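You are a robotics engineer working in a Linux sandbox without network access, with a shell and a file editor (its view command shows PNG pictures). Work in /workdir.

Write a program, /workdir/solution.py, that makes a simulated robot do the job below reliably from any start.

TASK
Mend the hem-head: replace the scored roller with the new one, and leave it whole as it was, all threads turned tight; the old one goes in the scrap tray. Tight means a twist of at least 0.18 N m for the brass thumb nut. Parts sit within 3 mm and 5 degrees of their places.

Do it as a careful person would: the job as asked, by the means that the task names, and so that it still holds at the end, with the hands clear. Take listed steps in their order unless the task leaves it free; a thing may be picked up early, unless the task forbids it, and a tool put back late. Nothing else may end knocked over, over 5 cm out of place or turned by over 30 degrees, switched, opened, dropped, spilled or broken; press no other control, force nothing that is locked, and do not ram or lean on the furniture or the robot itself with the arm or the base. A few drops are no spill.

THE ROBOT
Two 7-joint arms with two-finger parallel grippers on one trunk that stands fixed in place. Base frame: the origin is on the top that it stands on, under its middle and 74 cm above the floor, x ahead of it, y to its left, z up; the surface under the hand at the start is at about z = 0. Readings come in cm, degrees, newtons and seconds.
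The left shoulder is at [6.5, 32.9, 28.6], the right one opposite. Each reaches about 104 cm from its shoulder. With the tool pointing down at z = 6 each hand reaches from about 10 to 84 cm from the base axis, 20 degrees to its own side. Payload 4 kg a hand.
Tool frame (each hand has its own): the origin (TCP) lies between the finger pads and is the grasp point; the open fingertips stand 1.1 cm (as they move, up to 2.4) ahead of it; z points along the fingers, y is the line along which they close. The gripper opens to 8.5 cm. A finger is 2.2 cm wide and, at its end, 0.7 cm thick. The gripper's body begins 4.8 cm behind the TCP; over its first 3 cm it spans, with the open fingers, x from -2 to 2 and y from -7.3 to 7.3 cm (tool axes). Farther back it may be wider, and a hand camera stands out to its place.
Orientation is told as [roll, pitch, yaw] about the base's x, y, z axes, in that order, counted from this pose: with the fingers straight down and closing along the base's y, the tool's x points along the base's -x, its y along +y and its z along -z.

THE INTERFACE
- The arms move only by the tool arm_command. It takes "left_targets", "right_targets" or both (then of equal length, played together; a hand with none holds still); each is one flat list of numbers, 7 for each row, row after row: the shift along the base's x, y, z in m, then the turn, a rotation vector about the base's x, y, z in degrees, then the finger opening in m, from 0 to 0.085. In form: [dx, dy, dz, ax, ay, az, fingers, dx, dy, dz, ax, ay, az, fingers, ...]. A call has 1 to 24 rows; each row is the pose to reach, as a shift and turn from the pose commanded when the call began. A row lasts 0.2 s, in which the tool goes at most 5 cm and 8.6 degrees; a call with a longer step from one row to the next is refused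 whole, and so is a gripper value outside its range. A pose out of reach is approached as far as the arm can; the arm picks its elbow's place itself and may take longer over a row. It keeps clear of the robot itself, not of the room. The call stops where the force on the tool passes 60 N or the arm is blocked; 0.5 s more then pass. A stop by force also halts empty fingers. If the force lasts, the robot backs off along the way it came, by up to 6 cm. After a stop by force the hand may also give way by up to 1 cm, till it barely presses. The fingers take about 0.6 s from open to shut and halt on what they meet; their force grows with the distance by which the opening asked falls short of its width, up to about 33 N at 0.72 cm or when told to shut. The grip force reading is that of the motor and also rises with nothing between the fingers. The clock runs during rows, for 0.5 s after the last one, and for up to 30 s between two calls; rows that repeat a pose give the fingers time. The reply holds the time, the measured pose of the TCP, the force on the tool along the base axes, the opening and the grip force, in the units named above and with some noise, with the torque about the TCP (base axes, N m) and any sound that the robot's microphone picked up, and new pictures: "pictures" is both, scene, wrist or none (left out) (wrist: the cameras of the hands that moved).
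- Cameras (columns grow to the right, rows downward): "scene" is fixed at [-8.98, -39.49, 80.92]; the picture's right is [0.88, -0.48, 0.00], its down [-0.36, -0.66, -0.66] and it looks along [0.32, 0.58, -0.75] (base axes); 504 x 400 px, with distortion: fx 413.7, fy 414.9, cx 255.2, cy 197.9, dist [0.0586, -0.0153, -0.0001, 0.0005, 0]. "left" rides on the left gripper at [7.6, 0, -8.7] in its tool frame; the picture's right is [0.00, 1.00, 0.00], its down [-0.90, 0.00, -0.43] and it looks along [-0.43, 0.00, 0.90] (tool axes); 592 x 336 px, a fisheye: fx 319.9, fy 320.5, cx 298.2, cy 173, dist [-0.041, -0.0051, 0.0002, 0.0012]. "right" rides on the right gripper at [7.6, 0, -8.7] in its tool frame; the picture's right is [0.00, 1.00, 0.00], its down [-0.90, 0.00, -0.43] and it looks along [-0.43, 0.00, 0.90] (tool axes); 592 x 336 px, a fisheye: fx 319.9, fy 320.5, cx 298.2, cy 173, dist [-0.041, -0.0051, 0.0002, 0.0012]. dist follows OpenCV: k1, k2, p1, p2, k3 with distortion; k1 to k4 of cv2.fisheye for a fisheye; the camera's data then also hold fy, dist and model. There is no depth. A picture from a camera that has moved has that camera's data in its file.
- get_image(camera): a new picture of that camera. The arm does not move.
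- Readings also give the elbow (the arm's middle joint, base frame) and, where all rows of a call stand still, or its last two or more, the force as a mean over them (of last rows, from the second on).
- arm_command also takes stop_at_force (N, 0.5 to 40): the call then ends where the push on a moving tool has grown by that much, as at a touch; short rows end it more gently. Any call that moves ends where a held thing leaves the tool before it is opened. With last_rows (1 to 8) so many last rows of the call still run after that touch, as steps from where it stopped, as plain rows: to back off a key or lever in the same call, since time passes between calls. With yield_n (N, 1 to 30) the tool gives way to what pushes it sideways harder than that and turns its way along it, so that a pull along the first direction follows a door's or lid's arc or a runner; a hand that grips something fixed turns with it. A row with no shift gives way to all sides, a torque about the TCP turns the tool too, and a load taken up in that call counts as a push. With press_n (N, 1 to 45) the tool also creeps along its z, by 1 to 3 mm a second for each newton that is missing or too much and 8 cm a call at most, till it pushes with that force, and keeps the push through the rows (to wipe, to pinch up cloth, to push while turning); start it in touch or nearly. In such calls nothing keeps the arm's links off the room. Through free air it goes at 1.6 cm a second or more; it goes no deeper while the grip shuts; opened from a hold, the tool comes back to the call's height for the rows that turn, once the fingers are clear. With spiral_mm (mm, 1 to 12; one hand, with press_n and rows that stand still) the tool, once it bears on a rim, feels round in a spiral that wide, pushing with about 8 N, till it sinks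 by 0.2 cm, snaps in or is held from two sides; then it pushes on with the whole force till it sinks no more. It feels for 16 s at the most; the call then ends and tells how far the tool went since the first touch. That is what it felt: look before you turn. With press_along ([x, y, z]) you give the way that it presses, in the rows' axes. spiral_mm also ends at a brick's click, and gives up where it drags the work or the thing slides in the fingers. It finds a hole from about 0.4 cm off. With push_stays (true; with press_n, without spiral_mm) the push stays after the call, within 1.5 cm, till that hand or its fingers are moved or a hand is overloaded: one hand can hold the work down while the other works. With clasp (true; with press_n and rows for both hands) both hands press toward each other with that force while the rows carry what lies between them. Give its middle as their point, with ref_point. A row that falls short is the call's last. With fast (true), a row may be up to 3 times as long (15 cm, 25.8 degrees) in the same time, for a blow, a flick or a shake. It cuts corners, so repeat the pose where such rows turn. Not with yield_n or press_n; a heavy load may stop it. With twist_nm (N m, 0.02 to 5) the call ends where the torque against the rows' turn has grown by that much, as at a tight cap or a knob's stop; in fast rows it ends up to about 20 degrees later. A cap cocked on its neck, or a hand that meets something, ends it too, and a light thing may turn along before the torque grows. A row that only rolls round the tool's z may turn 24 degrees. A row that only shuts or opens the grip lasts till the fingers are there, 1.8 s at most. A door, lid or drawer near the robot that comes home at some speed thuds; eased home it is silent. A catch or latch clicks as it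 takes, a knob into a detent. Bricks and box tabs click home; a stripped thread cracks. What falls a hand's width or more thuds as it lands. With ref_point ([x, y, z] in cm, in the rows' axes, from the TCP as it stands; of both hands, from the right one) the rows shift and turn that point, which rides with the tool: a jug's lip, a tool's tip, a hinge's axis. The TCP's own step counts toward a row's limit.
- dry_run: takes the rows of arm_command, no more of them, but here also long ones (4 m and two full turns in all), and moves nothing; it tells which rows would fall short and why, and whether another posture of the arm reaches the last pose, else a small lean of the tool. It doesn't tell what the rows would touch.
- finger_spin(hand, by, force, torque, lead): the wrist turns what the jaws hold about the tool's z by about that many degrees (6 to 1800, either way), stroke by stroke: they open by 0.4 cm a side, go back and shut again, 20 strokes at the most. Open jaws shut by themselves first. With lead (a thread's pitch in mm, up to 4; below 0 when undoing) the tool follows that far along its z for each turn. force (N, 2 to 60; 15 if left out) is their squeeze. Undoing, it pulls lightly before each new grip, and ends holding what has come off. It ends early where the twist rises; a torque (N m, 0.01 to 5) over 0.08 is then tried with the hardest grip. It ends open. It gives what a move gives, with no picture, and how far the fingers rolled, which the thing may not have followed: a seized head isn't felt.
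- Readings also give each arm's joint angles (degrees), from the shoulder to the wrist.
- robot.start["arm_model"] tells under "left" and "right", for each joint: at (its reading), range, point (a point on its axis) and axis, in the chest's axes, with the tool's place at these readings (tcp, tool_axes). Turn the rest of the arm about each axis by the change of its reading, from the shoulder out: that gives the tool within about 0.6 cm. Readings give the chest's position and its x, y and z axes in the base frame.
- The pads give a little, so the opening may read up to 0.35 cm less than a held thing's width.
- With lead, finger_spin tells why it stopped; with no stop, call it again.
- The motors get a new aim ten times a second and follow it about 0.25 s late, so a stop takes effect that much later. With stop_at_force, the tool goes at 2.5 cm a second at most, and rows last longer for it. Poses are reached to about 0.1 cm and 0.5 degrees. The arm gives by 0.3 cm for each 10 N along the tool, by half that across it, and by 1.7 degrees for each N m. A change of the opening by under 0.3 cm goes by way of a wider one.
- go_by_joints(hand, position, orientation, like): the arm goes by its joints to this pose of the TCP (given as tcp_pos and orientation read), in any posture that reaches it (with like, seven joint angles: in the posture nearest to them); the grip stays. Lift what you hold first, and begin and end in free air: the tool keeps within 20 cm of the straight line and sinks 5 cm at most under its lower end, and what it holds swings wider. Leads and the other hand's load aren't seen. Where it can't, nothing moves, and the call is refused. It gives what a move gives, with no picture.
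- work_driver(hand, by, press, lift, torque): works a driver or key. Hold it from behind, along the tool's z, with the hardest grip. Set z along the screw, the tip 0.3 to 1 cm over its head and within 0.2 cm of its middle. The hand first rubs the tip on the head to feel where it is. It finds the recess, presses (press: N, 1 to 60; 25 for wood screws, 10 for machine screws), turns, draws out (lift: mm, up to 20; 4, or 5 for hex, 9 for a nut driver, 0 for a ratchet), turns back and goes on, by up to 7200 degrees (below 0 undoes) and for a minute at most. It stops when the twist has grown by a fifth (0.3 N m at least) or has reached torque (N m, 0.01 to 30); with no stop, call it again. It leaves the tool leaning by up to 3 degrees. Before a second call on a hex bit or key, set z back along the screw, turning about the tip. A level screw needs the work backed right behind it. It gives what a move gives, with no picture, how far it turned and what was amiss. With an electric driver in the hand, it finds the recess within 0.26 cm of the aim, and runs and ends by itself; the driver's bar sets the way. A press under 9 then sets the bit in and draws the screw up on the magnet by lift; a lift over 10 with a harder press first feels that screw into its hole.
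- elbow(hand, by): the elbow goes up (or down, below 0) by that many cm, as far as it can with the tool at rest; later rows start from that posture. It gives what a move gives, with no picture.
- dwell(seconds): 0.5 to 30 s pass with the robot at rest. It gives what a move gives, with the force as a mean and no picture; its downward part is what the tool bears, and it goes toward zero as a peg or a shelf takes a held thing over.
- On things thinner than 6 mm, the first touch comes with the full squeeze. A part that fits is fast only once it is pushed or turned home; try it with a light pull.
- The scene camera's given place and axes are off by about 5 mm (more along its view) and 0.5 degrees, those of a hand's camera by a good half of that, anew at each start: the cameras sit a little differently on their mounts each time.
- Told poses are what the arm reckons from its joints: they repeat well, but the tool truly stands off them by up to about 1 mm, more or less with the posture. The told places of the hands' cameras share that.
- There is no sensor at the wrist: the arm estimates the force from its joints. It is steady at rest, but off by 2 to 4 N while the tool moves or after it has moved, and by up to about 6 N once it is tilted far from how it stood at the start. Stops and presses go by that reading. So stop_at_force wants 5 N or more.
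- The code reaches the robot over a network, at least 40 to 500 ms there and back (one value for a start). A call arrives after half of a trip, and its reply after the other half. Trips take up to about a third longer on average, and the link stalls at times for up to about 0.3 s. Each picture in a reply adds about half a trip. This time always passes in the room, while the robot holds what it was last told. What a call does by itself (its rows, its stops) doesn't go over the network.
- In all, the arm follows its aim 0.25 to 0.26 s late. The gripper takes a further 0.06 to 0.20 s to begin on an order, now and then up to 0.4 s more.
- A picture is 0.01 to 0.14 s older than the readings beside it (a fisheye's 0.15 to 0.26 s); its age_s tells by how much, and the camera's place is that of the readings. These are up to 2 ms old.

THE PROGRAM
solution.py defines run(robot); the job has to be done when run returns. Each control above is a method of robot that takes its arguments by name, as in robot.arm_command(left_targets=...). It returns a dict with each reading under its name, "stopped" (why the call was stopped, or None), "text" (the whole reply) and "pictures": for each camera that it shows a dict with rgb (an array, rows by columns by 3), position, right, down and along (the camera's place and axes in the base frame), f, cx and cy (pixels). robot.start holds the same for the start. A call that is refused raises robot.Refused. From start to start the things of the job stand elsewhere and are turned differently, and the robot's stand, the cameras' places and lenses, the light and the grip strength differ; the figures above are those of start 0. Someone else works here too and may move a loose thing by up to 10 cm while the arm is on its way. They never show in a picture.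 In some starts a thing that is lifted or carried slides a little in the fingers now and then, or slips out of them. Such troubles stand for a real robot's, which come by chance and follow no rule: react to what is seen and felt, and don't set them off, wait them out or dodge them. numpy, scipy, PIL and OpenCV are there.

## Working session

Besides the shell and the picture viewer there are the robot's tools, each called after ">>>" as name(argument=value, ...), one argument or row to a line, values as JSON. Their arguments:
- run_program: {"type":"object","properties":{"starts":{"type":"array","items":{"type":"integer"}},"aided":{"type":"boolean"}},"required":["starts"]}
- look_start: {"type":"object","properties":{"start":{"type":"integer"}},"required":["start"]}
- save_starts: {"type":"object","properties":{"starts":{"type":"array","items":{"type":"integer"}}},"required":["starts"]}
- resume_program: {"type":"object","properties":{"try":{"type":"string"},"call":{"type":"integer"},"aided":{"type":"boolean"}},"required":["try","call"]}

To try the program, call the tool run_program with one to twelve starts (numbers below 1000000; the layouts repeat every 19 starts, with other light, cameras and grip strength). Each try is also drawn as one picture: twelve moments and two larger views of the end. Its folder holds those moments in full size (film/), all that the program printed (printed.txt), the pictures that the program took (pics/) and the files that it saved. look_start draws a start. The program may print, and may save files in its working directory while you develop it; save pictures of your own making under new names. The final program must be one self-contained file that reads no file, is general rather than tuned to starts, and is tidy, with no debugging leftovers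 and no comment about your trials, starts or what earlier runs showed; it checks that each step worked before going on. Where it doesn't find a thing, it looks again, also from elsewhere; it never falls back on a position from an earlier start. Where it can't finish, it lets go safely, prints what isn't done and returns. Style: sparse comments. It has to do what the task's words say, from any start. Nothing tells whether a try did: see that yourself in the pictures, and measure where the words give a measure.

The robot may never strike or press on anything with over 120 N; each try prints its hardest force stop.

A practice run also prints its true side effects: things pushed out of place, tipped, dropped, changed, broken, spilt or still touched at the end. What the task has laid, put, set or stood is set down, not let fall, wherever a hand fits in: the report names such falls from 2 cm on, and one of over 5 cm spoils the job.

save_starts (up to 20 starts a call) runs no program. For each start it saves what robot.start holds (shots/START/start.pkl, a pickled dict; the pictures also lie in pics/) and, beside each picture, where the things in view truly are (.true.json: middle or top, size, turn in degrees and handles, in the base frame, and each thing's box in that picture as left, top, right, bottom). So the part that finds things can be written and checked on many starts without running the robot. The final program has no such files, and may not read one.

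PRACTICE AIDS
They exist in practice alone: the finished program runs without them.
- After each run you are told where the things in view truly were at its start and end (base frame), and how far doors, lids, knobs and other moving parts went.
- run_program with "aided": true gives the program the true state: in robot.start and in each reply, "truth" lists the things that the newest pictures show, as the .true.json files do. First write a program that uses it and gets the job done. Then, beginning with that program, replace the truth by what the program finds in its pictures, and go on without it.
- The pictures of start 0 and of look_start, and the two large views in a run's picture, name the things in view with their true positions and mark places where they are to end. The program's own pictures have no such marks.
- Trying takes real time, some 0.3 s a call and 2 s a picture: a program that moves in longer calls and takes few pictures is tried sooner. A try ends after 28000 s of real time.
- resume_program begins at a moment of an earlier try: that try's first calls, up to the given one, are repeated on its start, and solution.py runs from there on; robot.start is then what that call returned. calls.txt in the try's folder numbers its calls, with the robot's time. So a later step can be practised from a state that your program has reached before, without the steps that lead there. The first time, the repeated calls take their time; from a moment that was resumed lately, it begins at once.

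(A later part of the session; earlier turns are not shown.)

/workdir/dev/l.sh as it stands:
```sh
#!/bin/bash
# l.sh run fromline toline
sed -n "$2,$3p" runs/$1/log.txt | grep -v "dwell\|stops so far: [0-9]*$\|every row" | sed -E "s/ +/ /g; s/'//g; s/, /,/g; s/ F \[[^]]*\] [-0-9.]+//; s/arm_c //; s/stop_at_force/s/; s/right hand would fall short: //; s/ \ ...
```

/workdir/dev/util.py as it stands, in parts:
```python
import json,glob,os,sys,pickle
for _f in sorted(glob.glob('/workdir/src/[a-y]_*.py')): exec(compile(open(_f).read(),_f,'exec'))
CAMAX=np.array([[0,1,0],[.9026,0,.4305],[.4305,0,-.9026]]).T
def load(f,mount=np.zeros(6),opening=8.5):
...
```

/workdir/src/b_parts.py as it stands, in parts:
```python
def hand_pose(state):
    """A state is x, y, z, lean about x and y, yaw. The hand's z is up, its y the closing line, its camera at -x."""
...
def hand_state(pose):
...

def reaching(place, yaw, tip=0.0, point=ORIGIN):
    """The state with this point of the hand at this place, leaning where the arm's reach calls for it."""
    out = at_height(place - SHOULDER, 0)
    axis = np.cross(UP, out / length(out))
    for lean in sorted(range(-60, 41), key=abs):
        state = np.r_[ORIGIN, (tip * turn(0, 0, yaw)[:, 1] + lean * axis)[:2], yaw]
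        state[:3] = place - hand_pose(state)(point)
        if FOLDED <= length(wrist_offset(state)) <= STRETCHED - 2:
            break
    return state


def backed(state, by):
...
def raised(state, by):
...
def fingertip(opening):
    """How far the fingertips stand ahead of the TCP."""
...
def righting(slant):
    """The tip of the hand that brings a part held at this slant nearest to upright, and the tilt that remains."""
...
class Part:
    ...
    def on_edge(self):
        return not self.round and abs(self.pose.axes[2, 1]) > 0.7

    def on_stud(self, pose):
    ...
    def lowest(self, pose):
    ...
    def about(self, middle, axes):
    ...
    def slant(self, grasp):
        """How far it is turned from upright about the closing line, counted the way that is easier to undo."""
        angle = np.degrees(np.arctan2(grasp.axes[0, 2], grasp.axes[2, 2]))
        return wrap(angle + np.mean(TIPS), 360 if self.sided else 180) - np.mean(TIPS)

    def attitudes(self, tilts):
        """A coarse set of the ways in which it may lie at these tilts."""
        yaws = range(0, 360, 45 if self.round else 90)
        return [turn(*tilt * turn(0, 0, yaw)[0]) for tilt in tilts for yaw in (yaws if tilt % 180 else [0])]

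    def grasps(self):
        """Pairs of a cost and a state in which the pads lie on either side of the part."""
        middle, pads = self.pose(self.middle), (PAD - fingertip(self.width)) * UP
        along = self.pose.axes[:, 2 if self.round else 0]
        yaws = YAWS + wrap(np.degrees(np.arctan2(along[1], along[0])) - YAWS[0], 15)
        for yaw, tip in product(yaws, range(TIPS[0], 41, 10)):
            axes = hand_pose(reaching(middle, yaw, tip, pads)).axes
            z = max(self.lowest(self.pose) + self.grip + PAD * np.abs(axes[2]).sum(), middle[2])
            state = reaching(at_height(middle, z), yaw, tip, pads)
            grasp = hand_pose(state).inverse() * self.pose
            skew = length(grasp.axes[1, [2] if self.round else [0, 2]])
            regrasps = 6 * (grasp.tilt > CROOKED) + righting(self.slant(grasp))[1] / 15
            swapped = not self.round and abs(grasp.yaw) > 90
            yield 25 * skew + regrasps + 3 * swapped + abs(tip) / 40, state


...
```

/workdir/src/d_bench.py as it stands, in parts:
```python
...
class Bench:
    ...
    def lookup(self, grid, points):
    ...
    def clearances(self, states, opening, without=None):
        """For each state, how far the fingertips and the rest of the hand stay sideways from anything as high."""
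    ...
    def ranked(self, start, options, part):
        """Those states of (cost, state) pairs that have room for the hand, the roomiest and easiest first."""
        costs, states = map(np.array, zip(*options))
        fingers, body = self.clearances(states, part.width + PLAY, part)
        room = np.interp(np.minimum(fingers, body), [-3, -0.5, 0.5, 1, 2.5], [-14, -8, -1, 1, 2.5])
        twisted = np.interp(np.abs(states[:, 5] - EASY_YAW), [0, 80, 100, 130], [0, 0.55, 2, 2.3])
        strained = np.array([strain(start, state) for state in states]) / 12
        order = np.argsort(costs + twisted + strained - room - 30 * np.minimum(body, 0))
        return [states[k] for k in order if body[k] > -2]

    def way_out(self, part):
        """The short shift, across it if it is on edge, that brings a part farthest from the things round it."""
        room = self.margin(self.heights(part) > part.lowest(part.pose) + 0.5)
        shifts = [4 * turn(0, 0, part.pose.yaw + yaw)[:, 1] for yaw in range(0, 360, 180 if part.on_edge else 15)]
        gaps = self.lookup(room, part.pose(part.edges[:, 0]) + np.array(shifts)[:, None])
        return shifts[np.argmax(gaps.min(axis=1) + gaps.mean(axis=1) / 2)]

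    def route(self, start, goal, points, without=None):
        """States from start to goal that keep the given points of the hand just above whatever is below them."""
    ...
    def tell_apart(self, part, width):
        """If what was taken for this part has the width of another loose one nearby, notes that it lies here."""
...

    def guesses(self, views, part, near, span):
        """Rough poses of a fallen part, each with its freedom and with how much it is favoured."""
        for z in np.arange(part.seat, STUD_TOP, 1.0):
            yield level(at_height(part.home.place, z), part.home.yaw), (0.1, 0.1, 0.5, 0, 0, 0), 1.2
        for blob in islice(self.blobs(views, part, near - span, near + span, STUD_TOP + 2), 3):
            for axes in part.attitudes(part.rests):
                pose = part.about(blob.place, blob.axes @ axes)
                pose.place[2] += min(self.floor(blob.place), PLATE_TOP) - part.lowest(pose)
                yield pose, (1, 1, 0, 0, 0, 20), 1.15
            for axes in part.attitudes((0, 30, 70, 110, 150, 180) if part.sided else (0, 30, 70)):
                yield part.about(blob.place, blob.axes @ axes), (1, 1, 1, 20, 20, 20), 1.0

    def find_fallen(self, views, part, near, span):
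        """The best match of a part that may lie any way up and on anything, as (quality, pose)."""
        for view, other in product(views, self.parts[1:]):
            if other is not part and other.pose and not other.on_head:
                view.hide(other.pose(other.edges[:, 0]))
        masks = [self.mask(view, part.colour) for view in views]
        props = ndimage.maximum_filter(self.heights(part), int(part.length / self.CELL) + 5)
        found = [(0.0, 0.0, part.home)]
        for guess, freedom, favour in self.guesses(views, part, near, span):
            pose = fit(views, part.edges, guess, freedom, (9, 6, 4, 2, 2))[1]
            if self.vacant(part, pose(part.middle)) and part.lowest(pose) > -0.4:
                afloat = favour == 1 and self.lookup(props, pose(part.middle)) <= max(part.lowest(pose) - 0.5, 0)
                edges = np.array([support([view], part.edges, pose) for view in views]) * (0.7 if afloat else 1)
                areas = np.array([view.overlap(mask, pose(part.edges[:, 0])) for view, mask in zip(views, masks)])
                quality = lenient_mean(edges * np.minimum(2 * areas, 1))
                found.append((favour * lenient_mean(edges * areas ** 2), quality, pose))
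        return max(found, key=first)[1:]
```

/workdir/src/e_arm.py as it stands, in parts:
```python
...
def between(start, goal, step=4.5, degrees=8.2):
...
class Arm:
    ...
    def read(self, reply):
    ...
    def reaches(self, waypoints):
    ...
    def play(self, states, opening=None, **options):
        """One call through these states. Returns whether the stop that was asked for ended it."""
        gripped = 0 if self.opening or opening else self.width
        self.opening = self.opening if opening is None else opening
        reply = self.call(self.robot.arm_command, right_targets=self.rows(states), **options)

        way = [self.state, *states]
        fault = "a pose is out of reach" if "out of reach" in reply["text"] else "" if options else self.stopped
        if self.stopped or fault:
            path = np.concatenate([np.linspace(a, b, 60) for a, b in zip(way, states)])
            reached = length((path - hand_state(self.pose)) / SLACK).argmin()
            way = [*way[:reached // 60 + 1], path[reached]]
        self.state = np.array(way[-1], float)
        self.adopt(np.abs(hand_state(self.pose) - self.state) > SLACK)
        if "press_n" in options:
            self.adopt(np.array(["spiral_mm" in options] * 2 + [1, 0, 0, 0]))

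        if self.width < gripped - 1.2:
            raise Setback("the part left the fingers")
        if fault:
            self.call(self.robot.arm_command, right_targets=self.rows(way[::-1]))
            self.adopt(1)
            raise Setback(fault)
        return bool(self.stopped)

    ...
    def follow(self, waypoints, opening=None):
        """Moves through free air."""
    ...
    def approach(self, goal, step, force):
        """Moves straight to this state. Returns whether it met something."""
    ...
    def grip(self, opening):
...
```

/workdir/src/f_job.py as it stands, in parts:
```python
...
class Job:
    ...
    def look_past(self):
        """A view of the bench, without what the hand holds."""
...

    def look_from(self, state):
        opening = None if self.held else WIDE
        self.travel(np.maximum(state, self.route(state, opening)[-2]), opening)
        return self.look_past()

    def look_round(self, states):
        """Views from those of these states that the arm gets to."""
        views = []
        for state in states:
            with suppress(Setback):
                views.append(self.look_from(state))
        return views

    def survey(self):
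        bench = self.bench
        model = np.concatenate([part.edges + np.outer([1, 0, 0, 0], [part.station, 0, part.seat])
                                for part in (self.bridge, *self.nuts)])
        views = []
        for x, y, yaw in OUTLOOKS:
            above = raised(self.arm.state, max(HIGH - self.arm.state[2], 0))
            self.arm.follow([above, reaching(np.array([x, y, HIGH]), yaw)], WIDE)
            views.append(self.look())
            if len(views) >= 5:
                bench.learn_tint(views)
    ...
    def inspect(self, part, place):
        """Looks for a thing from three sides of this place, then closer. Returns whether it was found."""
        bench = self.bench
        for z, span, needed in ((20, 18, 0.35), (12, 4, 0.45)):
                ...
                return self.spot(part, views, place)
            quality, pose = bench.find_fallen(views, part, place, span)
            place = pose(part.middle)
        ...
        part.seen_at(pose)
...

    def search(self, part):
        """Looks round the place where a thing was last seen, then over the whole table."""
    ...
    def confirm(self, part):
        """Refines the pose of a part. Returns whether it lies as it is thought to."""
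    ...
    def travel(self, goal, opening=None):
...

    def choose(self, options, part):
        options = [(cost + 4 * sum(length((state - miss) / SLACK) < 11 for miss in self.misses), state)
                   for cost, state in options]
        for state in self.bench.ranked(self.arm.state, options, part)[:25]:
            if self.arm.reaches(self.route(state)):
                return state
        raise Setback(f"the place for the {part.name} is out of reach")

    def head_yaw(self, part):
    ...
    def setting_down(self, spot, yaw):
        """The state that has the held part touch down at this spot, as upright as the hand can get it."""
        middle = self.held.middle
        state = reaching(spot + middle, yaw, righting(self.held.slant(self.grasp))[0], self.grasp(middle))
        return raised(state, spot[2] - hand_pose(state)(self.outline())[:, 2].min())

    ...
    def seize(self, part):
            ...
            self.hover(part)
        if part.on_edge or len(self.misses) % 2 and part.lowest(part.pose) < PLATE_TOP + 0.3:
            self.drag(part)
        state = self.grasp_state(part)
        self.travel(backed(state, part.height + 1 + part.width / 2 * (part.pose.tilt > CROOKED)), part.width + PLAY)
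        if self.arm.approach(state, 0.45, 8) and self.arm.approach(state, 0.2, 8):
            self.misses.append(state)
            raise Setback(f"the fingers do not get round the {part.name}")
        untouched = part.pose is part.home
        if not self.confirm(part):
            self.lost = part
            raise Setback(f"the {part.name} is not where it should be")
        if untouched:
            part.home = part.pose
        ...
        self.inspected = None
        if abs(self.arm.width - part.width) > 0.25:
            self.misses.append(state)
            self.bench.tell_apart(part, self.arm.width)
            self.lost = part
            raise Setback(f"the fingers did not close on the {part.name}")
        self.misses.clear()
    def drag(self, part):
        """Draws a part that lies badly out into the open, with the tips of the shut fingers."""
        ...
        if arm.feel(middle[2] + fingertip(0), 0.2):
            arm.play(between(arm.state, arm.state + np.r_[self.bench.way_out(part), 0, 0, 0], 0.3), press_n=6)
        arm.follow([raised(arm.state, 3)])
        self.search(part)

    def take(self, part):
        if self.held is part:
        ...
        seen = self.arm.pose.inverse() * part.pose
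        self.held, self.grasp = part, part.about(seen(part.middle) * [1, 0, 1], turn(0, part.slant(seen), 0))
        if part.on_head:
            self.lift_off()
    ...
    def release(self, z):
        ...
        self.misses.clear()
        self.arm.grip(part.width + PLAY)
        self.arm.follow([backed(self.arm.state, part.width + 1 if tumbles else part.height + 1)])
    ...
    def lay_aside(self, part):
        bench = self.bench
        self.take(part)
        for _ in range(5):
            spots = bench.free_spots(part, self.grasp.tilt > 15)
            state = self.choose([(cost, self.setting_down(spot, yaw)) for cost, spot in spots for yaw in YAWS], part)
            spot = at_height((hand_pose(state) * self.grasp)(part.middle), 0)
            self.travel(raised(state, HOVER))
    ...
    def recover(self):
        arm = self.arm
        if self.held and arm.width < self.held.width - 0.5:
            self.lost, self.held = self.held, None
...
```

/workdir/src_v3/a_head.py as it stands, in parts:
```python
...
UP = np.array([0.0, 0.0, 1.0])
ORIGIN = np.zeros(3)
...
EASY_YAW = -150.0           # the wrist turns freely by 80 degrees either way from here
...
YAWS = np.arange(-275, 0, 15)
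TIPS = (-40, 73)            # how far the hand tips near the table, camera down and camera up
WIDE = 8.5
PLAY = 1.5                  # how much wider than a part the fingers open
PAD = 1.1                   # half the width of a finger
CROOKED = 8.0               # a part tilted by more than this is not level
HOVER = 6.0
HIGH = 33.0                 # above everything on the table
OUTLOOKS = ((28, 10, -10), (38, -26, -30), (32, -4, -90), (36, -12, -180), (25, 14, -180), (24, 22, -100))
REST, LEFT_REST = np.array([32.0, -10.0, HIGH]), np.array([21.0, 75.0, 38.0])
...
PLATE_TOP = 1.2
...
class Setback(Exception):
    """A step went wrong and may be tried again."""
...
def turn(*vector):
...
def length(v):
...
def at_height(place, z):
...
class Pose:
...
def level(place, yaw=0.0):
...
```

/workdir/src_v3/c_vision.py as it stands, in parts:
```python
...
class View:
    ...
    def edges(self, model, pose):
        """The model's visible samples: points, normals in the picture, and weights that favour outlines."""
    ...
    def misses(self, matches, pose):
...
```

```bash
cd /workdir && ls dev && sed -n 30,50p dev/t5.py && python3 - <<'E'
def sub(f,*pairs):
    s=open(f).read()
    for a,b in pairs:
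        assert s.count(a)==1,(f,a,s.count(a))
        s=s.replace(a,b)
    open(f,'w').write(s)
sub('src/d_bench.py',
('''        """The short shift, across it if it is on edge, that brings a part farthest from the things round it."""
''','''        """The direction, across it if it is on edge, that leads a part farthest from the things round it."""
'''),
('''        shifts = [4 * turn(0, 0, part.pose.yaw + yaw)[:, 1] for yaw in range(0, 360, 180 if part.on_edge else 15)]
        gaps = self.lookup(room, part.pose(part.edges[:, 0]) + np.array(shifts)[:, None])
        return shifts[np.argmax(gaps.min(axis=1) + gaps.mean(axis=1) / 2)]
''','''        ways = [turn(0, 0, part.pose.yaw + yaw)[:, 1] for yaw in range(0, 360, 180 if part.on_edge else 15)]
        gaps = self.lookup(room, part.pose(part.edges[:, 0]) + DRAG * np.array(ways)[:, None])
        return ways[np.argmax(gaps.min(axis=1) + gaps.mean(axis=1) / 2)]
'''),
('''    def guesses(self, views, part, near, span):
        """Rough poses of a fallen part, each with its freedom and with how much it is favoured."""
''','''    def guesses(self, views, part, near, span, hint):
        """Rough poses of a fallen part, each with its freedom and with how much it is favoured."""
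        if hint:
            yield hint, (0.3, 0.3, 0.3, 5, 5, 5), 1.0
'''),
('def find_fallen(self, views, part, near, span):','def find_fallen(self, views, part, near, span, hint=None):'),
('in self.guesses(views, part, near, span):','in self.guesses(views, part, near, span, hint):'))
sub('src/a_head.py',('HOVER = 6.0\n','HOVER = 6.0\nDRAG = 4.0\n'))
sub('src/f_job.py',
('''        bench = self.bench
        for z, span, needed in''','''        bench, pose = self.bench, None
        for z, span, needed in'''),
('bench.find_fallen(views, part, place, span)','bench.find_fallen(views, part, place, span, pose)'),
('''            arm.play(between(arm.state, arm.state + np.r_[self.bench.way_out(part), 0, 0, 0], 0.3), press_n=6)
        arm.follow([raised(arm.state, 3)])
        self.search(part)
''','''            goal = arm.state + np.r_[DRAG * self.bench.way_out(part), 0, 0, 0]
            arm.play(between(arm.state, goal, 0.3), press_n=6)
        arm.follow([raised(arm.state, 3)])
        self.search(part)

    def topple(self, part):
        """Takes a part that stands on edge by its top and tips it over."""
        arm, foot = self.arm, at_height(part.pose(part.middle), part.lowest(part.pose))
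        point, hinge = (1 - part.width - fingertip(part.height)) * UP, np.cross(UP, self.bench.way_out(part))
        options = []
        for yaw, side in product((part.pose.yaw, part.pose.yaw + 180), (1, -1)):
            swing = Pose(foot + 0.4 * UP, turn(*35 * side * hinge)) * level(-foot)
            options.append((-side, hand_state(swing * hand_pose(reaching(foot, yaw, 0, point)))))
        tipped = self.choose(options, part)
        upright = reaching(foot, tipped[5], 0, point)
        self.travel(backed(upright, 2), part.height + PLAY)
        arm.approach(upright, 0.3, 8)
        arm.grip(0)
        arm.approach(tipped, 0.3, 8)
        arm.grip(part.height + PLAY)
        arm.follow([backed(arm.state, 2)])
        self.search(part)
        if part.on_edge:
            self.miss(part, tipped, f"the {part.name} stands on its edge")
'''),
('''        if part.on_edge or len(self.misses) % 2 and part.lowest(part.pose) < PLATE_TOP + 0.3:
            self.drag(part)
''','''        if len(self.misses) % 2 and part.lowest(part.pose) < PLATE_TOP + 0.3:
            self.drag(part)
        if part.on_edge:
            self.topple(part)
'''),
('''            self.misses.append(state)
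            raise Setback(f"the fingers do not get round the {part.name}")
''','''            self.miss(None, state, f"the fingers do not get round the {part.name}")
'''),
('''        if not self.confirm(part):
            self.lost = part
            raise Setback(f"the {part.name} is not where it should be")
''','''        if not (self.confirm(part) or part is self.inspected and self.misses):
            self.miss(part, state, f"the {part.name} is not where it should be")
'''),
('''            self.misses.append(state)
            self.bench.tell_apart(part, self.arm.width)
            self.lost = part
            raise Setback(f"the fingers did not close on the {part.name}")
''','''            self.bench.tell_apart(part, self.arm.width)
            self.miss(part, state, f"the fingers did not close on the {part.name}")
'''),
('''            self.misses.append(state)
            raise Setback(f"the {part.name} did not come to stand on the table")
''','''            self.miss(None, state, f"the {part.name} did not come to stand on the table")
'''),
('''        for state in self.bench.ranked(self.arm.state, options, part)[:25]:
            if self.arm.reaches(self.route(state)):
                return state
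        raise Setback(f"the place for the {part.name} is out of reach")
''','''        for state in self.bench.ranked(self.arm.state, options, part)[:60]:
            if self.arm.reaches(self.route(state)):
                return state
        self.go_over(reaching(at_height(REST, 2 * HOVER), EASY_YAW))
        raise Setback(f"the place for the {part.name} is out of reach")

    def miss(self, lost, state, why):
        """Ends a step that failed at this state of the hand; `lost` has to be looked for again."""
        self.lost = lost
        self.misses.append(state)
        raise Setback(why)
'''),
('''    def look_from(self, state):
        opening = None if self.held else WIDE
        self.travel(np.maximum(state, self.route(state, opening)[-2]), opening)
        return self.look_past()

''',''),
('''                views.append(self.look_from(state))
''','''                self.go_over(state)
                views.append(self.look_past())
'''),
('''    def choose(self, options, part):
''','''    def go_over(self, state):
        """Goes to this state, or as far above it as the things below call for."""
        opening = None if self.held else WIDE
        self.travel(np.maximum(state, self.route(state, opening)[-2]), opening)

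    def choose(self, options, part):
'''))
E
dev/build.sh
```

```text
base0.py
base1.py
build.sh
calls.sh
col.py
drop.py
drop2.py
ed.py
exp_left.py
geo.py
j.sh
l.sh
leaf.py
map.py
mont.py
moved.py
offset.py
pp.py
rep.py
show.py
stat.py
t1.py
t2.py
t3.py
t4.py
t5.py
util.py
    if t:
        tt=t['tilt'] if p.sided else min(t['tilt'],180-t['tilt']);bad=length(c-t['centre'])>.25 or abs(tt-tl)>8 or q<.6
    else: bad=.2<q<.6
    return bad,f"{run[5:]} {n} {name} q {q:.2f} {c.round(1)} T{tl:.0f} z{near[2]:.0f} | {t and (t['centre'],t['tilt'])} {time.time()-t0:.0f}s",[crop(v,p.edges,pose,f'{run[5:]} {n}\n{q:.2f} T{tl:.0f}',S=160) for v in (vs*2)[:3]],q,bool(t)
if __name__=='__main__':
    R=Pool(os.cpu_count()).map(one,range(len(cases)),1)
    for r in R:
        if r[0] or os.environ.get('ALL'):print(r[1].replace('np.float64',''))
    print(len(R),'cases; bad',sum(r[0] for r in R),'good q',np.percentile([r[3] for r in R if r[4] and not r[0]],[0,10,50]).round(2))
    ims=[i for r in R if r[0] for i in r[2]][:54]
    if ims:sheet(ims,9)
1468 solution.py
```

```bash
cd /workdir && python3 - <<'E'
def sub(f,*pairs):
    s=open(f).read()
    for a,b in pairs:
        assert s.count(a)==1,(f,a,s.count(a))
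        s=s.replace(a,b)
    open(f,'w').write(s)
sub('src/d_bench.py',
('"""The direction, across it if it is on edge, that leads a part farthest from the things round it."""','"""The direction that leads a part farthest from the things round it."""'),
('''        ways = [turn(0, 0, part.pose.yaw + yaw)[:, 1] for yaw in range(0, 360, 180 if part.on_edge else 15)]
        gaps = self.lookup(room, part.pose(part.edges[:, 0]) + DRAG * np.array(ways)[:, None])
''','''        ways = np.array([turn(0, 0, yaw)[0] for yaw in range(0, 360, 15)])
        gaps = self.lookup(room, part.pose(part.edges[:, 0]) + DRAG * ways[:, None])
'''))
sub('src/f_job.py',
('''        point, hinge = (1 - part.width - fingertip(part.height)) * UP, np.cross(UP, self.bench.way_out(part))
''','''        point, way = (1 - part.width - fingertip(part.height)) * UP, self.bench.way_out(part)
'''),
('''        for yaw, side in product((part.pose.yaw, part.pose.yaw + 180), (1, -1)):
            swing = Pose(foot + 0.4 * UP, turn(*35 * side * hinge)) * level(-foot)
            options.append((-side, hand_state(swing * hand_pose(reaching(foot, yaw, 0, point)))))
''','''        for yaw, angle in product((part.pose.yaw, part.pose.yaw + 180), (-35, 35)):
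            swing = Pose(foot + 0.4 * UP, turn(*angle * part.pose.axes[:, 0])) * level(-foot)
            options.append((-2 * way @ swing.axes @ UP, hand_state(swing * hand_pose(reaching(foot, yaw, 0, point)))))
'''))
E
cat > dev/resume.py <<'E'
# dev only: restores the job from a snapshot; needs _FROM=(run, call) and _todo(job)
def _run(robot):
    s = [e[3] for e in _pk.load(open(f'/workdir/runs/{_FROM[0]}/events.pkl', 'rb')) if e[0] == 'step' and e[1] == _FROM[1]][-1] if not _SNAP else _pk.loads(_SNAP)
    job = Job(robot); b = job.bench; P = {p.name: p for p in job.parts}
    for p in job.parts:
        p.pose = s['poses'][p.name] and Pose(*s['poses'][p.name]); p.home = s['homes'][p.name] and Pose(*s['homes'][p.name])
    b.head = Pose(*s['head']); b.table_tint = s['tint']; b.bare = np.unpackbits(s['bare'])[:b.bare.size].reshape(b.bare.shape) > 0; b.leaflet = s['leaflet'].astype(float)
    job.mount = s['mount']; job.held = P.get(s['held']); job.grasp = s['grasp'] and Pose(*s['grasp']); job.arm.state = s['state']; job.arm.opening = s['opening']
    robot.n = 10
    try: _todo(job)
    except Setback as e: print('Not done', e)
E
cat > dev/mkresume.sh <<'E'
#!/bin/bash
# mkresume.sh run call 'statement' [harness]
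python3 - "$@" <<'P'
import sys,pickle,zlib
s=[e[3] for e in pickle.load(open(f'/workdir/runs/{sys.argv[1]}/events.pkl','rb')) if e[0]=='step' and e[1]==int(sys.argv[2])][-1]
open('/tmp/res.py','w').write(f"import zlib as _z\n_SNAP=_z.decompress({zlib.compress(pickle.dumps(s))!r})\ndef _todo(job): {sys.argv[3]}\n")
P
dev/build.sh $4 dev/resume.py /tmp/res.py
E
chmod +x dev/mkresume.sh; dev/mkresume.sh 030_start11 429 'job.inspected=job.bridge; job.attempt(job.refit, job.bridge)'
```

```text
1482 solution.py
```

>>> resume_program(
  try="030_start11",
  call=429,
  aided=true,
)

```text
start 11: the program ran to its end; ended at 1432 s after 366 calls; force stops 0; side effects: none; picture: runs/031_start11/film.png
truly, at the start (base frame, cm): new roller middle [28.5, 15.9, 1.0], turned -180.0 degrees; bevelled pre-hem roller middle [19.0, 6.0, 9.0], turned -90.0 degrees; blue bearing bridge middle [19.0, 9.6, 10.6], turned -90.0 degrees; brass thumb nut middle [19.0, 6.0, 12.1], turned -90.0 degrees; brass thumb nut middle [19.0, 13.2, 12.1], turned -90.0 degrees; scored roller middle [19.0, 6.0, 5.9], turned -90.0 degrees; scrap tray top [21.3, -15.7, 0.4], turned -7.0 degrees; leaflet middle [46.5, 11.5, 13.3], turned -96.0 degrees; scrap tray middle [21.3, -15.7, 1.4], turned -7.0 degrees
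truly, at the end (base frame, cm): new roller middle [19.0, 6.0, 5.9], turned -179.0 degrees; bevelled pre-hem roller middle [19.0, 6.0, 9.0], turned -95.0 degrees; blue bearing bridge middle [19.0, 9.6, 10.6], turned 90.0 degrees; brass thumb nut middle [32.8, -22.8, 0.9], turned -108.0 degrees; brass thumb nut middle [25.6, -5.5, 0.9], turned -160.0 degrees; scored roller middle [21.0, -16.7, 1.4], turned -20.0 degrees; scrap tray top [21.1, -17.0, 0.4], turned -6.0 degrees; leaflet middle [46.9, 11.7, 13.3], turned -96.0 degrees; scrap tray middle [21.1, -17.0, 1.4], turned -6.0 degrees
Trying again: the bridge stands on its edge.
Trying again: the place for the bridge is out of reach.
Trying again: the bridge stands on its edge.
Trying again: the bridge stands on its edge.
Trying again: the bridge stands on its edge.
Trying again: the bridge stands on its edge.
Trying again: the fingers do not get round the bridge.
calls 376 t 1431.8 cpu 129
```

```bash
cd /workdir && W=135 dev/l.sh 031_start11 1 330 | awk '/== search/{s=1} /fallen/{print; f=1; next} /choose|== (refit|drag)|dry/{s=0} !s' | head -90
```

```text
== refit bridge call 10 t 0
 choose [ 32.19 -12.37 4.01 34.91 -2.54 -184.16] (array([2.]),array([1.5]))
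 . 12 779.8 [32.41,-9.88,6.37] [0.0,0.2,175.9] w 2.68 0.1 j [55,30,18,124,-19,29,-26] 
 . 13 {s: 8} 781.9 [32.37,-9.85,4.42] [-0.1,0.2,175.9] w 2.68 0.3 j [53,33,16,125,-20,25,-25] 
 . 14 783.1 [32.36,-9.84,4.44] [-0.1,0.2,175.9] w 1.2 29.1 j [53,33,16,125,-20,25,-25] 
 . 15 {s: 8} 784.8 [32.28,-10.59,4.46] [-11.2,0.4,176.0] w 1.2 29.8 j [28,31,-5,132,-32,12,-6] STOP
 . 16 786.0 [32.29,-10.57,4.45] [-11.2,0.4,176.0] w 2.73 0.0 j [28,31,-5,132,-32,12,-6] 
 . 17 786.9 [32.25,-10.92,6.47] [-11.3,0.5,176.0] w 2.73 0.1 j [30,27,-2,132,-30,16,-7] 
 fallen 26 bridge 0.7 [32.34 -9.86 1.53] T 82 err [-0.06 -0.16 0.03] true [32.4,-9.7,1.5] tilt 90 yaw -4.0
 fallen 35 bridge 0.79 [32.38 -9.71 1.5 ] T 90 err [-0.02 -0.01 0. ] true [32.4,-9.7,1.5] tilt 90 yaw -4.0
 fallen 45 bridge 0.8 [32.38 -9.7 1.5 ] T 90 err [-0.02 0. 0. ] true [32.4,-9.7,1.5] tilt 90 yaw -4.0
 fallen 54 bridge 0.8 [32.39 -9.69 1.5 ] T 90 err [-0.01 0.01 0. ] true [32.4,-9.7,1.5] tilt 90 yaw -4.0
== refit bridge call 54 t 852.8
== drag bridge call 54 t 852.8
 . dry 55 row 13,14 (row 13: joint 6,7 at its end; short by 0.1 cm and 24.0 degrees; another posture of the arm reaches the last pose)
 . dry 56 row 13,14 (row 13: joint 6,7 at its end; short by 0.1 cm and 24.0 degrees; another posture of the arm reaches the last pose)
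   (3 dry)
 . choose [ 32.39 -9.69 5.43 -0. 0. -230. ] (array([-2.]),array([0.5]))
 . 59 860.5 [32.38,-9.73,6.42] [0.0,0.0,130.0] w 8.48 0.1 j [48,29,9,123,-9,28,-82] 
 . 60 862.4 [32.35,-9.72,6.44] [-0.1,0.0,130.0] w 0.0 22.9 j [48,29,9,124,-9,28,-82] 
 . 61 {s: 6} 864.7 [32.34,-9.72,5.39] [-0.1,0.0,130.0] w 0.0 22.8 j [47,31,8,124,-10,26,-82] STOP
 . 62 {press_n: 6} 868.2 [28.77,-8.52,5.4] [-0.5,0.1,129.9] w 0.0 23.0 j [54,30,9,128,-11,23,-86] 
 . 63 869.1 [28.57,-8.67,8.1] [-0.3,0.0,130.0] w 0.0 22.8 j [55,25,11,126,-9,29,-87] 
 fallen 72 bridge 0.83 [28.76 -8.57 1.5 ] T 90 err [-0.04 0.03 0. ] true [28.8,-8.6,1.5] tilt 90 yaw -4.0
 fallen 82 bridge 0.81 [28.8 -8.58 1.5 ] T 90 err [-0. 0.02 0. ] true [28.8,-8.6,1.5] tilt 90 yaw -4.0
 . dry 83 row 13,14,15,16,17 (row 13: the arm would meet the robots body; short by 0.1 cm and 87.0 degrees; another posture of the arm 
 . dry 84 row 11 (row 11: joint 4 at its end; short by 6.9 cm and 0.0 degrees; no clear posture reaches the last pose from here; it doe
   (3 dry)
 . 86 909.8 [32.07,-10.0,21.0] [0.0,0.1,-150.0] w 8.53 0.1 j [42,12,1,112,0,56,-11] 
== recover call 86 t 909.8
 . 87 910.6 [32.06,-10.0,21.02] [0.0,0.1,-150.1] w 8.53 0.1 j [42,12,1,112,0,56,-11] 
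== refit bridge call 87 t 910.6
== drag bridge call 87 t 910.6
 . choose [ 28.8 -8.58 5.43 0. 0. -125. ] (array([2.]),array([2.]))
 . 89 913.2 [28.78,-8.55,6.43] [0.2,0.0,-125.2] w 8.53 0.0 j [44,28,-4,126,5,26,3] 
 . 90 914.8 [28.79,-8.57,6.43] [0.2,0.1,-125.2] w 0.0 23.2 j [44,28,-4,126,5,26,3] 
 . 91 {s: 6} 917.1 [28.81,-8.54,5.4] [0.2,0.1,-125.2] w 0.0 23.4 j [44,30,-4,127,5,24,3] STOP
 . 92 {press_n: 6} 920.6 [24.94,-8.46,5.39] [0.3,0.4,-125.2] w 0.0 19.7 j [50,28,-3,131,5,20,-2] 
 . 93 921.5 [24.73,-8.63,8.09] [0.3,0.1,-125.2] w 0.0 23.6 j [50,24,-4,130,4,26,-2] 
 fallen 102 bridge 0.78 [24.91 -8.56 1.5 ] T 90 err [0.01 0.04 0. ] true [24.9,-8.6,1.5] tilt 90 yaw -3.0
 fallen 112 bridge 0.81 [24.93 -8.58 1.5 ] T 90 err [0.03 0.02 0. ] true [24.9,-8.6,1.5] tilt 90 yaw -3.0
 choose [ 25.08 -6.05 4.01 -34.94 2.08 -183.41] (array([-1.]),array([2.]))
 . 114 964.4 [24.92,-8.57,6.34] [-0.1,-0.1,176.6] w 2.68 0.1 j [54,26,3,131,-4,23,-51] 
 . 115 {s: 8} 966.5 [24.87,-8.58,5.11] [0.1,-0.1,176.7] w 2.73 0.6 j [54,28,3,131,-4,20,-51] STOP
 . 116 967.8 [24.88,-8.56,5.14] [0.1,-0.2,176.7] w 1.2 29.7 j [54,28,3,131,-4,21,-51] 
 . 117 {s: 8} 969.0 [24.97,-8.46,5.15] [2.8,-0.1,176.7] w 1.2 29.6 j [58,29,6,129,-3,24,-53] STOP
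 . 118 970.0 [24.97,-8.46,5.06] [3.2,0.2,176.7] w 2.73 0.1 j [58,30,6,129,-3,24,-54] 
 . 119 970.9 [24.95,-8.39,7.07] [3.2,0.0,176.6] w 2.73 0.1 j [59,26,6,128,-2,29,-54] 
 fallen 129 bridge 0.7 [25. -8.89 1.53] T 81 err [-0. -0.19 0.03] true [25.0,-8.7,1.5] tilt 90 yaw -3.0
 fallen 140 bridge 0.86 [25.03 -8.7 1.5 ] T 90 err [ 0.03 -0. 0. ] true [25.0,-8.7,1.5] tilt 90 yaw -3.0
 fallen 150 bridge 0.81 [25.02 -8.7 1.5 ] T 90 err [ 0.02 -0. 0. ] true [25.0,-8.7,1.5] tilt 90 yaw -3.0
 fallen 160 bridge 0.83 [25.03 -8.72 1.5 ] T 90 err [ 0.03 -0.02 0. ] true [25.0,-8.7,1.5] tilt 90 yaw -3.0
== refit bridge call 160 t 1041.1
 . dry 161 row 13,14,15,16,17 (row 13: the arm would meet the robots body; short by 0.1 cm and 90.0 degrees; another posture of the arm
 choose [ 25.18 -6.2 4.01 -34.94 2.04 -183.34] (array([-1.]),array([1.8]))
 . 163 1049.2 [25.02,-8.72,6.4] [0.2,-0.1,176.9] w 2.68 0.1 j [63,27,15,131,-16,24,-38] 
 . 164 {s: 8} 1051.3 [25.04,-8.71,5.15] [0.3,-0.2,176.8] w 2.73 0.2 j [62,29,14,132,-18,22,-37] STOP
 . 165 1052.6 [25.12,-8.49,5.53] [-0.1,0.0,176.8] w 0.0 19.8 j [62,28,14,131,-17,22,-37] 
 . 166 {s: 8} 1054.0 [25.14,-8.09,5.35] [6.2,-0.2,176.5] w 0.0 23.3 j [70,31,20,126,-13,30,-44] STOP
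 . 167 1055.3 [25.15,-8.07,5.36] [6.1,-0.3,176.5] w 2.68 0.0 j [70,31,20,126,-13,30,-44] 
 . 168 1056.1 [25.15,-7.88,7.38] [6.1,-0.2,176.5] w 2.68 0.1 j [71,28,21,125,-12,34,-45] 
 fallen 179 bridge 0.77 [ 24.99 -10.1 1.57] T 79 err [-0.11 -0.2 0.07] true [25.1,-9.9,1.5] tilt 90 yaw -7.0
 fallen 190 bridge 0.81 [25.06 -9.86 1.5 ] T 90 err [-0.04 0.04 0. ] true [25.1,-9.9,1.5] tilt 90 yaw -7.0
 fallen 200 bridge 0.77 [ 24.99 -10.04 1.54] T 81 err [-0.11 -0.14 0.04] true [25.1,-9.9,1.5] tilt 90 yaw -7.0
 fallen 210 bridge 0.81 [25.06 -9.85 1.5 ] T 90 err [-0.04 0.05 0. ] true [25.1,-9.9,1.5] tilt 90 yaw -7.0
== refit bridge call 210 t 1129.2
== drag bridge call 210 t 1129.2
 . choose [ 25.06 -9.85 5.43 0. 0. -155. ] (array([8.28]),array([3.]))
 . 212 1137.9 [25.05,-9.81,6.4] [0.2,0.2,-154.8] w 8.48 0.1 j [56,26,6,133,-6,22,-19] 
 . 213 1139.4 [25.05,-9.8,6.41] [0.2,0.3,-154.8] w 0.0 24.0 j [56,26,6,133,-6,22,-19] 
 . 214 {s: 6} 1141.7 [25.06,-9.8,5.4] [0.2,0.2,-154.8] w 0.0 24.4 j [55,27,6,133,-7,20,-18] STOP
 . 215 {press_n: 6} 1145.2 [21.74,-7.8,5.38] [0.2,0.5,-154.8] w 0.0 19.8 j [63,27,7,134,-8,19,-25] 
 . 216 1146.1 [21.57,-7.83,8.16] [0.1,0.1,-154.9] w 0.0 24.2 j [64,22,8,132,-7,26,-26] 
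 fallen 225 bridge 0.81 [21.73 -7.87 1.5 ] T 90 err [0.03 0.03 0. ] true [21.7,-7.9,1.5] tilt 90 yaw -7.0
 fallen 235 bridge 0.91 [21.74 -7.9 1.59] T 90 err [0.04 0. 0.09] true [21.7,-7.9,1.5] tilt 90 yaw -7.0
 choose [ 22.07 -5.39 4.09 -34.7 4.59 -7.58] (array([1.]),array([0.5]))
 . 237 1186.7 [21.75,-7.89,6.48] [0.0,0.1,-7.6] w 2.68 0.1 j [34,29,-31,132,34,26,80] 
 . 238 elbow {by: 20} 1188.0 [21.76,-7.88,6.45] [0.0,0.1,-7.7] w 2.68 0.1 j [42,27,-20,132,23,24,91] 
 . 239 {s: 8} 1190.1 [21.76,-7.88,4.5] [0.0,0.1,-7.7] w 2.68 0.1 j [45,30,-17,133,26,19,88] 
 . 240 1191.2 [21.76,-7.88,4.48] [0.1,0.0,-7.7] w 1.2 29.3 j [45,30,-17,133,26,19,88] 
 . 241 {s: 8} 1192.7 [21.87,-7.33,4.48] [-8.8,0.1,-7.8] w 1.2 29.6 j [49,34,-17,125,22,33,89] STOP
 . 242 1193.8 [21.87,-7.34,4.47] [-8.7,0.1,-7.8] w 2.73 0.1 j [49,34,-17,125,22,33,89] 
 . 243 1194.6 [21.88,-7.11,6.46] [-8.7,0.1,-7.7] w 2.73 0.1 j [47,31,-19,124,21,37,90] 
 fallen 252 bridge 0.77 [21.75 -8.01 1.5 ] T 90 err [-0.05 -0.01 0. ] true [21.8,-8.0,1.5] tilt 90 yaw -8.0
 fallen 262 bridge 0.9 [21.75 -8.01 1.61] T 90 err [-0.05 -0.01 0.11] true [21.8,-8.0,1.5] tilt 90 yaw -8.0
 fallen 272 bridge 0.71 [21.68 -8.24 1.52] T 80 err [-0.12 -0.24 0.02] true [21.8,-8.0,1.5] tilt 90 yaw -8.0
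 fallen 282 bridge 0.92 [21.77 -8.02 1.57] T 90 err [-0.03 -0.02 0.07] true [21.8,-8.0,1.5] tilt 90 yaw -8.0
== refit bridge call 282 t 1262.4
 choose [ 22.12 -5.51 4.08 -34.66 4.85 -7.99] (array([1.]),array([0.5]))
 . 284 1269.3 [21.69,-8.0,6.5] [-0.1,0.0,-7.9] w 2.68 0.0 j [29,31,-38,132,42,29,71] 
```

```bash
cd /workdir && python3 - <<'E'
def sub(f,*pairs):
    s=open(f).read()
    for a,b in pairs:
        if isinstance(a,tuple):
            i=s.index(a[0]); j=s.index(a[1],i); s=s[:i]+b+s[j:]; continue
        assert s.count(a)==1,(f,a,s.count(a))
        s=s.replace(a,b)
    open(f,'w').write(s)
import glob
def where(t): return [f for f in glob.glob('src/[a-y]_*.py') if t in open(f).read()][0]
sub(where('def reaching'),
('def reaching(place, yaw, tip=0.0, point=ORIGIN):','def reaching(place, yaw, tip=0.0, point=ORIGIN, bank=0.0):'),
('(tip * turn(0, 0, yaw)[:, 1] + lean * axis)[:2]','(turn(0, 0, yaw) @ (bank, tip, 0) + lean * axis)[:2]'))
sub('src/a_head.py',('WIDE = 8.5\n','BANK = 35.0                 # a part on edge falls flat from this angle\nWIDE = 8.5\n'))
sub('src/b_parts.py',
('''        return not self.round and abs(self.pose.axes[2, 1]) > 0.7
''','''        return not self.round and bool(abs(self.pose.axes[2, 1]) > 0.7)

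    @property
    def span(self):
        """Its width between the fingers."""
        return self.height if self.on_edge else self.width
'''),
('np.arctan2(grasp.axes[0, 2], grasp.axes[2, 2])','np.arctan2(*grasp.axes[[0, 2], 2 - self.on_edge])'),
('''        along = self.pose.axes[:, 2 if self.round else 0]
''','''        along = self.pose.axes[:, 2 if self.round else 0]
        tips = self.lowest(self.pose) + (self.width - 1.1 if self.on_edge else self.grip)
'''),
('z = max(self.lowest(self.pose) + self.grip + PAD','z = max(tips + PAD'),
('[2] if self.round else [0, 2]]','[2] if self.round else [0, 2 - self.on_edge]]'))
sub('src/d_bench.py',('self.clearances(states, part.width + PLAY, part)','self.clearances(states, part.span + PLAY, part)'))
sub('src/f_job.py',
(('    def topple(','    def take(self'),''),
('''        if part.on_edge:
            self.topple(part)
''',''),
('(part.pose.tilt > CROOKED)), part.width + PLAY)','(part.pose.tilt > CROOKED)), part.span + PLAY)'),
('if abs(self.arm.width - part.width) > 0.25:','if abs(self.arm.width - part.span) > 0.25:'),
('''        self.held, self.grasp = part, part.about(seen(part.middle) * [1, 0, 1], turn(0, part.slant(seen), 0))
''','''        axes = turn(0, part.slant(seen), 0) @ turn(90 * part.on_edge, 0, 0)
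        self.held, self.grasp = part, part.about(seen(part.middle) * [1, 0, 1], axes)
'''),
('self.arm.grip(part.width + PLAY)','self.arm.grip(self.arm.width + PLAY)'),
('arm.width < self.held.width - 0.5','arm.width < self.held.span - 0.5'),
('''        middle = self.held.middle
        state = reaching(spot + middle, yaw, righting(self.held.slant(self.grasp))[0], self.grasp(middle))
''','''        middle, tip = self.held.middle, righting(self.held.slant(self.grasp))[0]
        state = reaching(spot + middle, yaw, tip, self.grasp(middle), -BANK * self.held.on_edge)
'''))
sub('src/e_arm.py',('if self.width < gripped - 1.2:','if self.width < gripped - 1.1:'))
E
dev/mkresume.sh 030_start11 429 'job.inspected=job.bridge; job.attempt(job.refit, job.bridge)'
```

```text
1468 solution.py
```

>>> resume_program(
  try="030_start11",
  call=429,
  aided=true,
)

```text
start 11: the program ran to its end; ended at 875 s after 54 calls; force stops 0; side effects: none; picture: runs/032_start11/film.png
truly, at the start (base frame, cm): new roller middle [28.5, 15.9, 1.0], turned -180.0 degrees; bevelled pre-hem roller middle [19.0, 6.0, 9.0], turned -90.0 degrees; blue bearing bridge middle [19.0, 9.6, 10.6], turned -90.0 degrees; brass thumb nut middle [19.0, 6.0, 12.1], turned -90.0 degrees; brass thumb nut middle [19.0, 13.2, 12.1], turned -90.0 degrees; scored roller middle [19.0, 6.0, 5.9], turned -90.0 degrees; scrap tray top [21.3, -15.7, 0.4], turned -7.0 degrees; leaflet middle [46.5, 11.5, 13.3], turned -96.0 degrees; scrap tray middle [21.3, -15.7, 1.4], turned -7.0 degrees
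truly, at the end (base frame, cm): new roller middle [19.0, 6.0, 5.9], turned -179.0 degrees; bronze spacer middle [19.0, 6.0, 7.5], turned -104.0 degrees; bevelled pre-hem roller middle [19.0, 6.0, 9.0], turned -95.0 degrees; blue bearing bridge middle [19.0, 9.6, 10.6], turned -90.0 degrees; brass thumb nut middle [32.8, -22.8, 0.9], turned -108.0 degrees; brass thumb nut middle [25.6, -5.5, 0.9], turned -160.0 degrees; scored roller middle [21.2, -15.5, 1.4], turned -20.0 degrees; scrap tray top [21.3, -15.7, 0.4], turned -7.0 degrees; leaflet middle [46.9, 11.7, 13.3], turned -96.0 degrees; scrap tray middle [21.3, -15.7, 1.4], turned -7.0 degrees
calls 64 t 874.8 cpu 11
```

```bash
cd /workdir && W=135 dev/l.sh 032_start11 1 330 | awk '/== search/{s=1} /fallen/{print; f=1; next} /choose|== (refit|drag)|dry/{s=0} !s' | head -40
```

```text
== refit bridge call 10 t 0
 choose [ 31.74 -9.8 4.49 -2.18 -29.92 -184.16] (array([1.]),array([2.]))
 . 12 780.3 [29.9,-9.61,7.71] [-0.1,30.1,175.7] w 2.68 0.0 j [108,37,52,142,-11,1,-59] 
 . 13 elbow {by: 20} 784.9 [29.65,-10.24,7.49] [1.2,29.6,175.9] w 2.68 0.1 j [95,32,33,142,79,12,-150] 
 . 14 {s: 8} 787.4 [31.77,-9.76,4.48] [-0.1,30.1,175.8] w 2.68 0.1 j [71,36,6,141,105,26,-176] 
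 confirm 16 0.77 [32.34 -9.18 1.5 ] [-92.3 -2.3 175.8] err [-0.11 0.13 -0.02] true [32.4,-9.9,1.5] tilt 90 yaw -4.0
 . 17 790.2 [31.74,-9.77,4.49] [-0.1,30.1,175.8] w 1.2 30.1 j [71,36,6,141,105,26,-176] 
== lay_aside bridge call 17 t 790.2
 choose [ 35.13 -36.57 4.32 -21.82 42.4 -20. ] (array([8.5]),array([3.]))
 . 19 796.7 [33.38,-22.58,15.63] [-1.2,-12.5,-105.6] w 1.2 29.7 j [16,19,-17,119,16,55,32] 
 . 20 801.7 [34.9,-34.83,8.86] [-38.7,20.2,-38.2] w 1.2 29.9 j [-8,51,-28,99,28,82,114] 
 . 21 803.1 [35.14,-36.59,10.31] [-38.8,29.9,-31.0] w 1.2 29.2 j [-10,53,-30,95,29,89,126] 
 . 22 elbow {by: 20} 804.6 [35.15,-36.6,10.3] [-38.9,29.9,-31.0] w 1.2 29.7 j [-2,50,-16,95,22,86,134] 
 . 25 807.4 [35.12,-36.55,7.29] [-38.9,30.0,-31.0] w 1.2 30.2 j [-2,53,-16,95,23,82,133] 
 . 26 {s: 6} 809.5 [35.14,-36.53,4.8] [-38.9,30.0,-31.0] w 1.2 29.9 j [-2,56,-16,95,24,80,132] 
 . 27 {s: 6} 811.3 [35.17,-36.5,4.47] [-38.8,29.8,-31.0] w 1.2 30.1 j [-2,57,-16,95,24,79,132] STOP
 lower gap 0.15
 . 28 812.4 [35.08,-36.56,4.43] [-38.6,30.2,-30.8] w 2.73 0.5 j [-2,57,-16,95,24,79,132] 
 . 29 813.4 [37.79,-35.21,7.12] [-38.9,30.2,-31.0] w 2.73 0.1 j [-1,56,-17,89,23,86,133] 
 fallen 38 bridge 0.87 [ 34.33 -37.23 0.6 ] T 0 err [ 0.03 -0.03 0. ] true [34.3,-37.2,0.6] tilt 0 yaw 167.0
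 fallen 48 bridge 0.83 [ 34.32 -37.23 0.6 ] T 0 err [ 0.02 -0.03 0. ] true [34.3,-37.2,0.6] tilt 0 yaw 167.0
 . choose [ 34.32 -37.23 2.58 0. 0. -193.44] (array([7.]),array([6.]))
 . 50 855.7 [34.37,-37.23,4.77] [-0.1,-0.2,166.5] w 4.47 0.0 j [-5,28,6,135,-9,17,5] 
 . 51 {s: 8} 857.4 [34.3,-37.25,2.6] [-0.1,-0.2,166.6] w 4.47 0.1 j [-6,32,4,136,-10,12,5] 
 confirm 53 0.88 [ 34.29 -37.2 0. ] [ 0. 0. -13.3] err [-0.01 0. -0. ] true [34.3,-37.2,0.6] tilt 0 yaw 167.0
 . 54 860.6 [34.31,-37.24,2.61] [-0.1,-0.2,166.6] w 2.99 29.7 j [-6,32,4,136,-10,12,5] 
 . 55 865.1 [18.96,9.61,16.51] [-0.3,0.1,-90.3] w 2.99 28.7 j [61,28,-17,99,9,54,8] 
 regard 57 0.95 [ 0.05 0.02 -2.57] [ 0. -0.2 0. ] err [ 0. -0.05 0.05] true [19.0,9.6,14.5] tilt 0 yaw -90.0
 . 58 867.5 [18.97,9.57,15.51] [0.1,0.2,-90.3] w 2.99 29.8 j [62,29,-16,100,10,52,8] 
 . 59 {s: 6} 869.5 [18.95,9.62,13.05] [0.1,0.3,-90.3] w 2.99 29.6 j [62,31,-16,102,11,48,7] 
 . 60 {s: 6} 871.6 [18.95,9.63,12.59] [0.2,-0.1,-90.3] w 2.99 29.8 j [62,32,-16,102,11,48,6] STOP
 lower gap 0.02
 . 61 872.7 [18.95,9.61,12.59] [-0.1,0.3,-90.3] w 4.52 0.1 j [62,32,-16,102,11,48,7] 
 . 62 873.6 [18.93,9.56,14.82] [-0.1,0.4,-90.3] w 4.52 0.1 j [61,30,-17,100,10,51,7] 
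 confirm 64 0.82 [18.96 9.61 10. ] [ 0. 0. -90.6] err [-0.04 0.01 -0. ] true [19.0,9.6,10.6] tilt 0 yaw -90.0
```

```bash
cd /workdir && cat dev/ed.py && python3 - <<'E'
import sys; sys.path.insert(0,'dev')
def sub(f,*pairs):
    s=open(f).read()
    for a,b in pairs:
        assert s.count(a)==1,(f,a,s.count(a))
        s=s.replace(a,b)
    open(f,'w').write(s)
sub('src/b_parts.py',
('''    def attitudes(self, tilts):
''','''    def levelling(self, grasp):
        """The bank and the tip of the hand with which it is set down."""
        return -BANK * self.on_edge, righting(self.slant(grasp))[0]

    def attitudes(self, tilts):
'''))
sub('src/f_job.py',
('''        middle, tip = self.held.middle, righting(self.held.slant(self.grasp))[0]
        state = reaching(spot + middle, yaw, tip, self.grasp(middle), -BANK * self.held.on_edge)
''','''        middle, (bank, tip) = self.held.middle, self.held.levelling(self.grasp)
        state = reaching(spot + middle, yaw, tip, self.grasp(middle), bank)
'''),
('''        self.take(part)
        for _ in range(5):
            spots''','''        self.take(part)
        lean = np.hypot(*part.levelling(self.grasp))
        for _ in range(5):
            spots'''),
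('''            state = self.choose([(cost, self.setting_down(spot, yaw)) for cost, spot in spots for yaw in YAWS], part)
''','''            options = [(cost, self.setting_down(spot, yaw)) for cost, spot in spots for yaw in YAWS]
            state = self.choose([(cost + abs(length(s[3:5]) - lean) / 10, s) for cost, s in options], part)
'''))
E
dev/mkresume.sh 030_start9 385 'job.inspected=job.spacer; job.attempt(job.refit, job.spacer)'
```

```text
def sub(p,*pairs):
    p='/workdir/src/'+p;s=open(p).read()
    for a,b in pairs:
        if isinstance(a,tuple):
            i=s.index(a[0]);j=s.index(a[1],i+1) if a[1] else len(s);s=s[:i]+b+s[j:]
        else:
            assert a in s,a;s=s.replace(a,b)
    open(p,'w').write(s)
1474 solution.py
```

>>> resume_program(
  try="030_start9",
  call=385,
  aided=true,
)

```text
start 9: the program ran to its end; ended at 1038 s after 120 calls; force stops 0; side effects: none; picture: runs/033_start9/film.png
truly, at the start (base frame, cm): new roller middle [19.1, 1.3, 1.0], turned 78.0 degrees; bevelled pre-hem roller middle [19.0, 16.0, 9.0], turned -90.0 degrees; blue bearing bridge middle [19.0, 19.6, 10.6], turned -90.0 degrees; brass thumb nut middle [19.0, 16.0, 12.1], turned -90.0 degrees; brass thumb nut middle [19.0, 23.2, 12.1], turned -90.0 degrees; scored roller middle [19.0, 16.0, 5.9], turned -90.0 degrees; scrap tray top [11.0, -16.0, 0.4], turned -90.0 degrees; leaflet middle [42.3, 25.7, 13.3], turned -96.0 degrees; scrap tray middle [11.0, -16.0, 1.4], turned -90.0 degrees
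truly, at the end (base frame, cm): new roller middle [19.0, 16.0, 5.9], turned 35.0 degrees; bronze spacer middle [19.0, 16.0, 7.5], turned -150.0 degrees; bevelled pre-hem roller middle [23.6, -12.4, 0.9], turned -89.0 degrees; blue bearing bridge middle [46.1, -17.0, 0.6], turned -35.0 degrees; brass thumb nut middle [32.1, -7.9, 0.9], turned -108.0 degrees; brass thumb nut middle [25.5, -4.5, 0.9], turned -141.0 degrees; scored roller middle [11.0, -15.9, 1.4], turned -84.0 degrees; scrap tray top [11.0, -16.0, 0.4], turned -90.0 degrees; leaflet middle [43.5, 25.8, 13.3], turned -93.0 degrees; scrap tray middle [11.0, -16.0, 1.4], turned -90.0 degrees
Trying again: the spacer is not where it should be.
Trying again: the fingers did not close on the spacer.
Trying again: the part left the fingers.
calls 130 t 1036.9 cpu 28
```

```bash
cd /workdir && dev/mkresume.sh 030_start16 175 'job.attempt(job.lay_aside, job.nuts[1]); job.attempt(job.secure, job.nuts[1])'
```

```text
1474 solution.py
```

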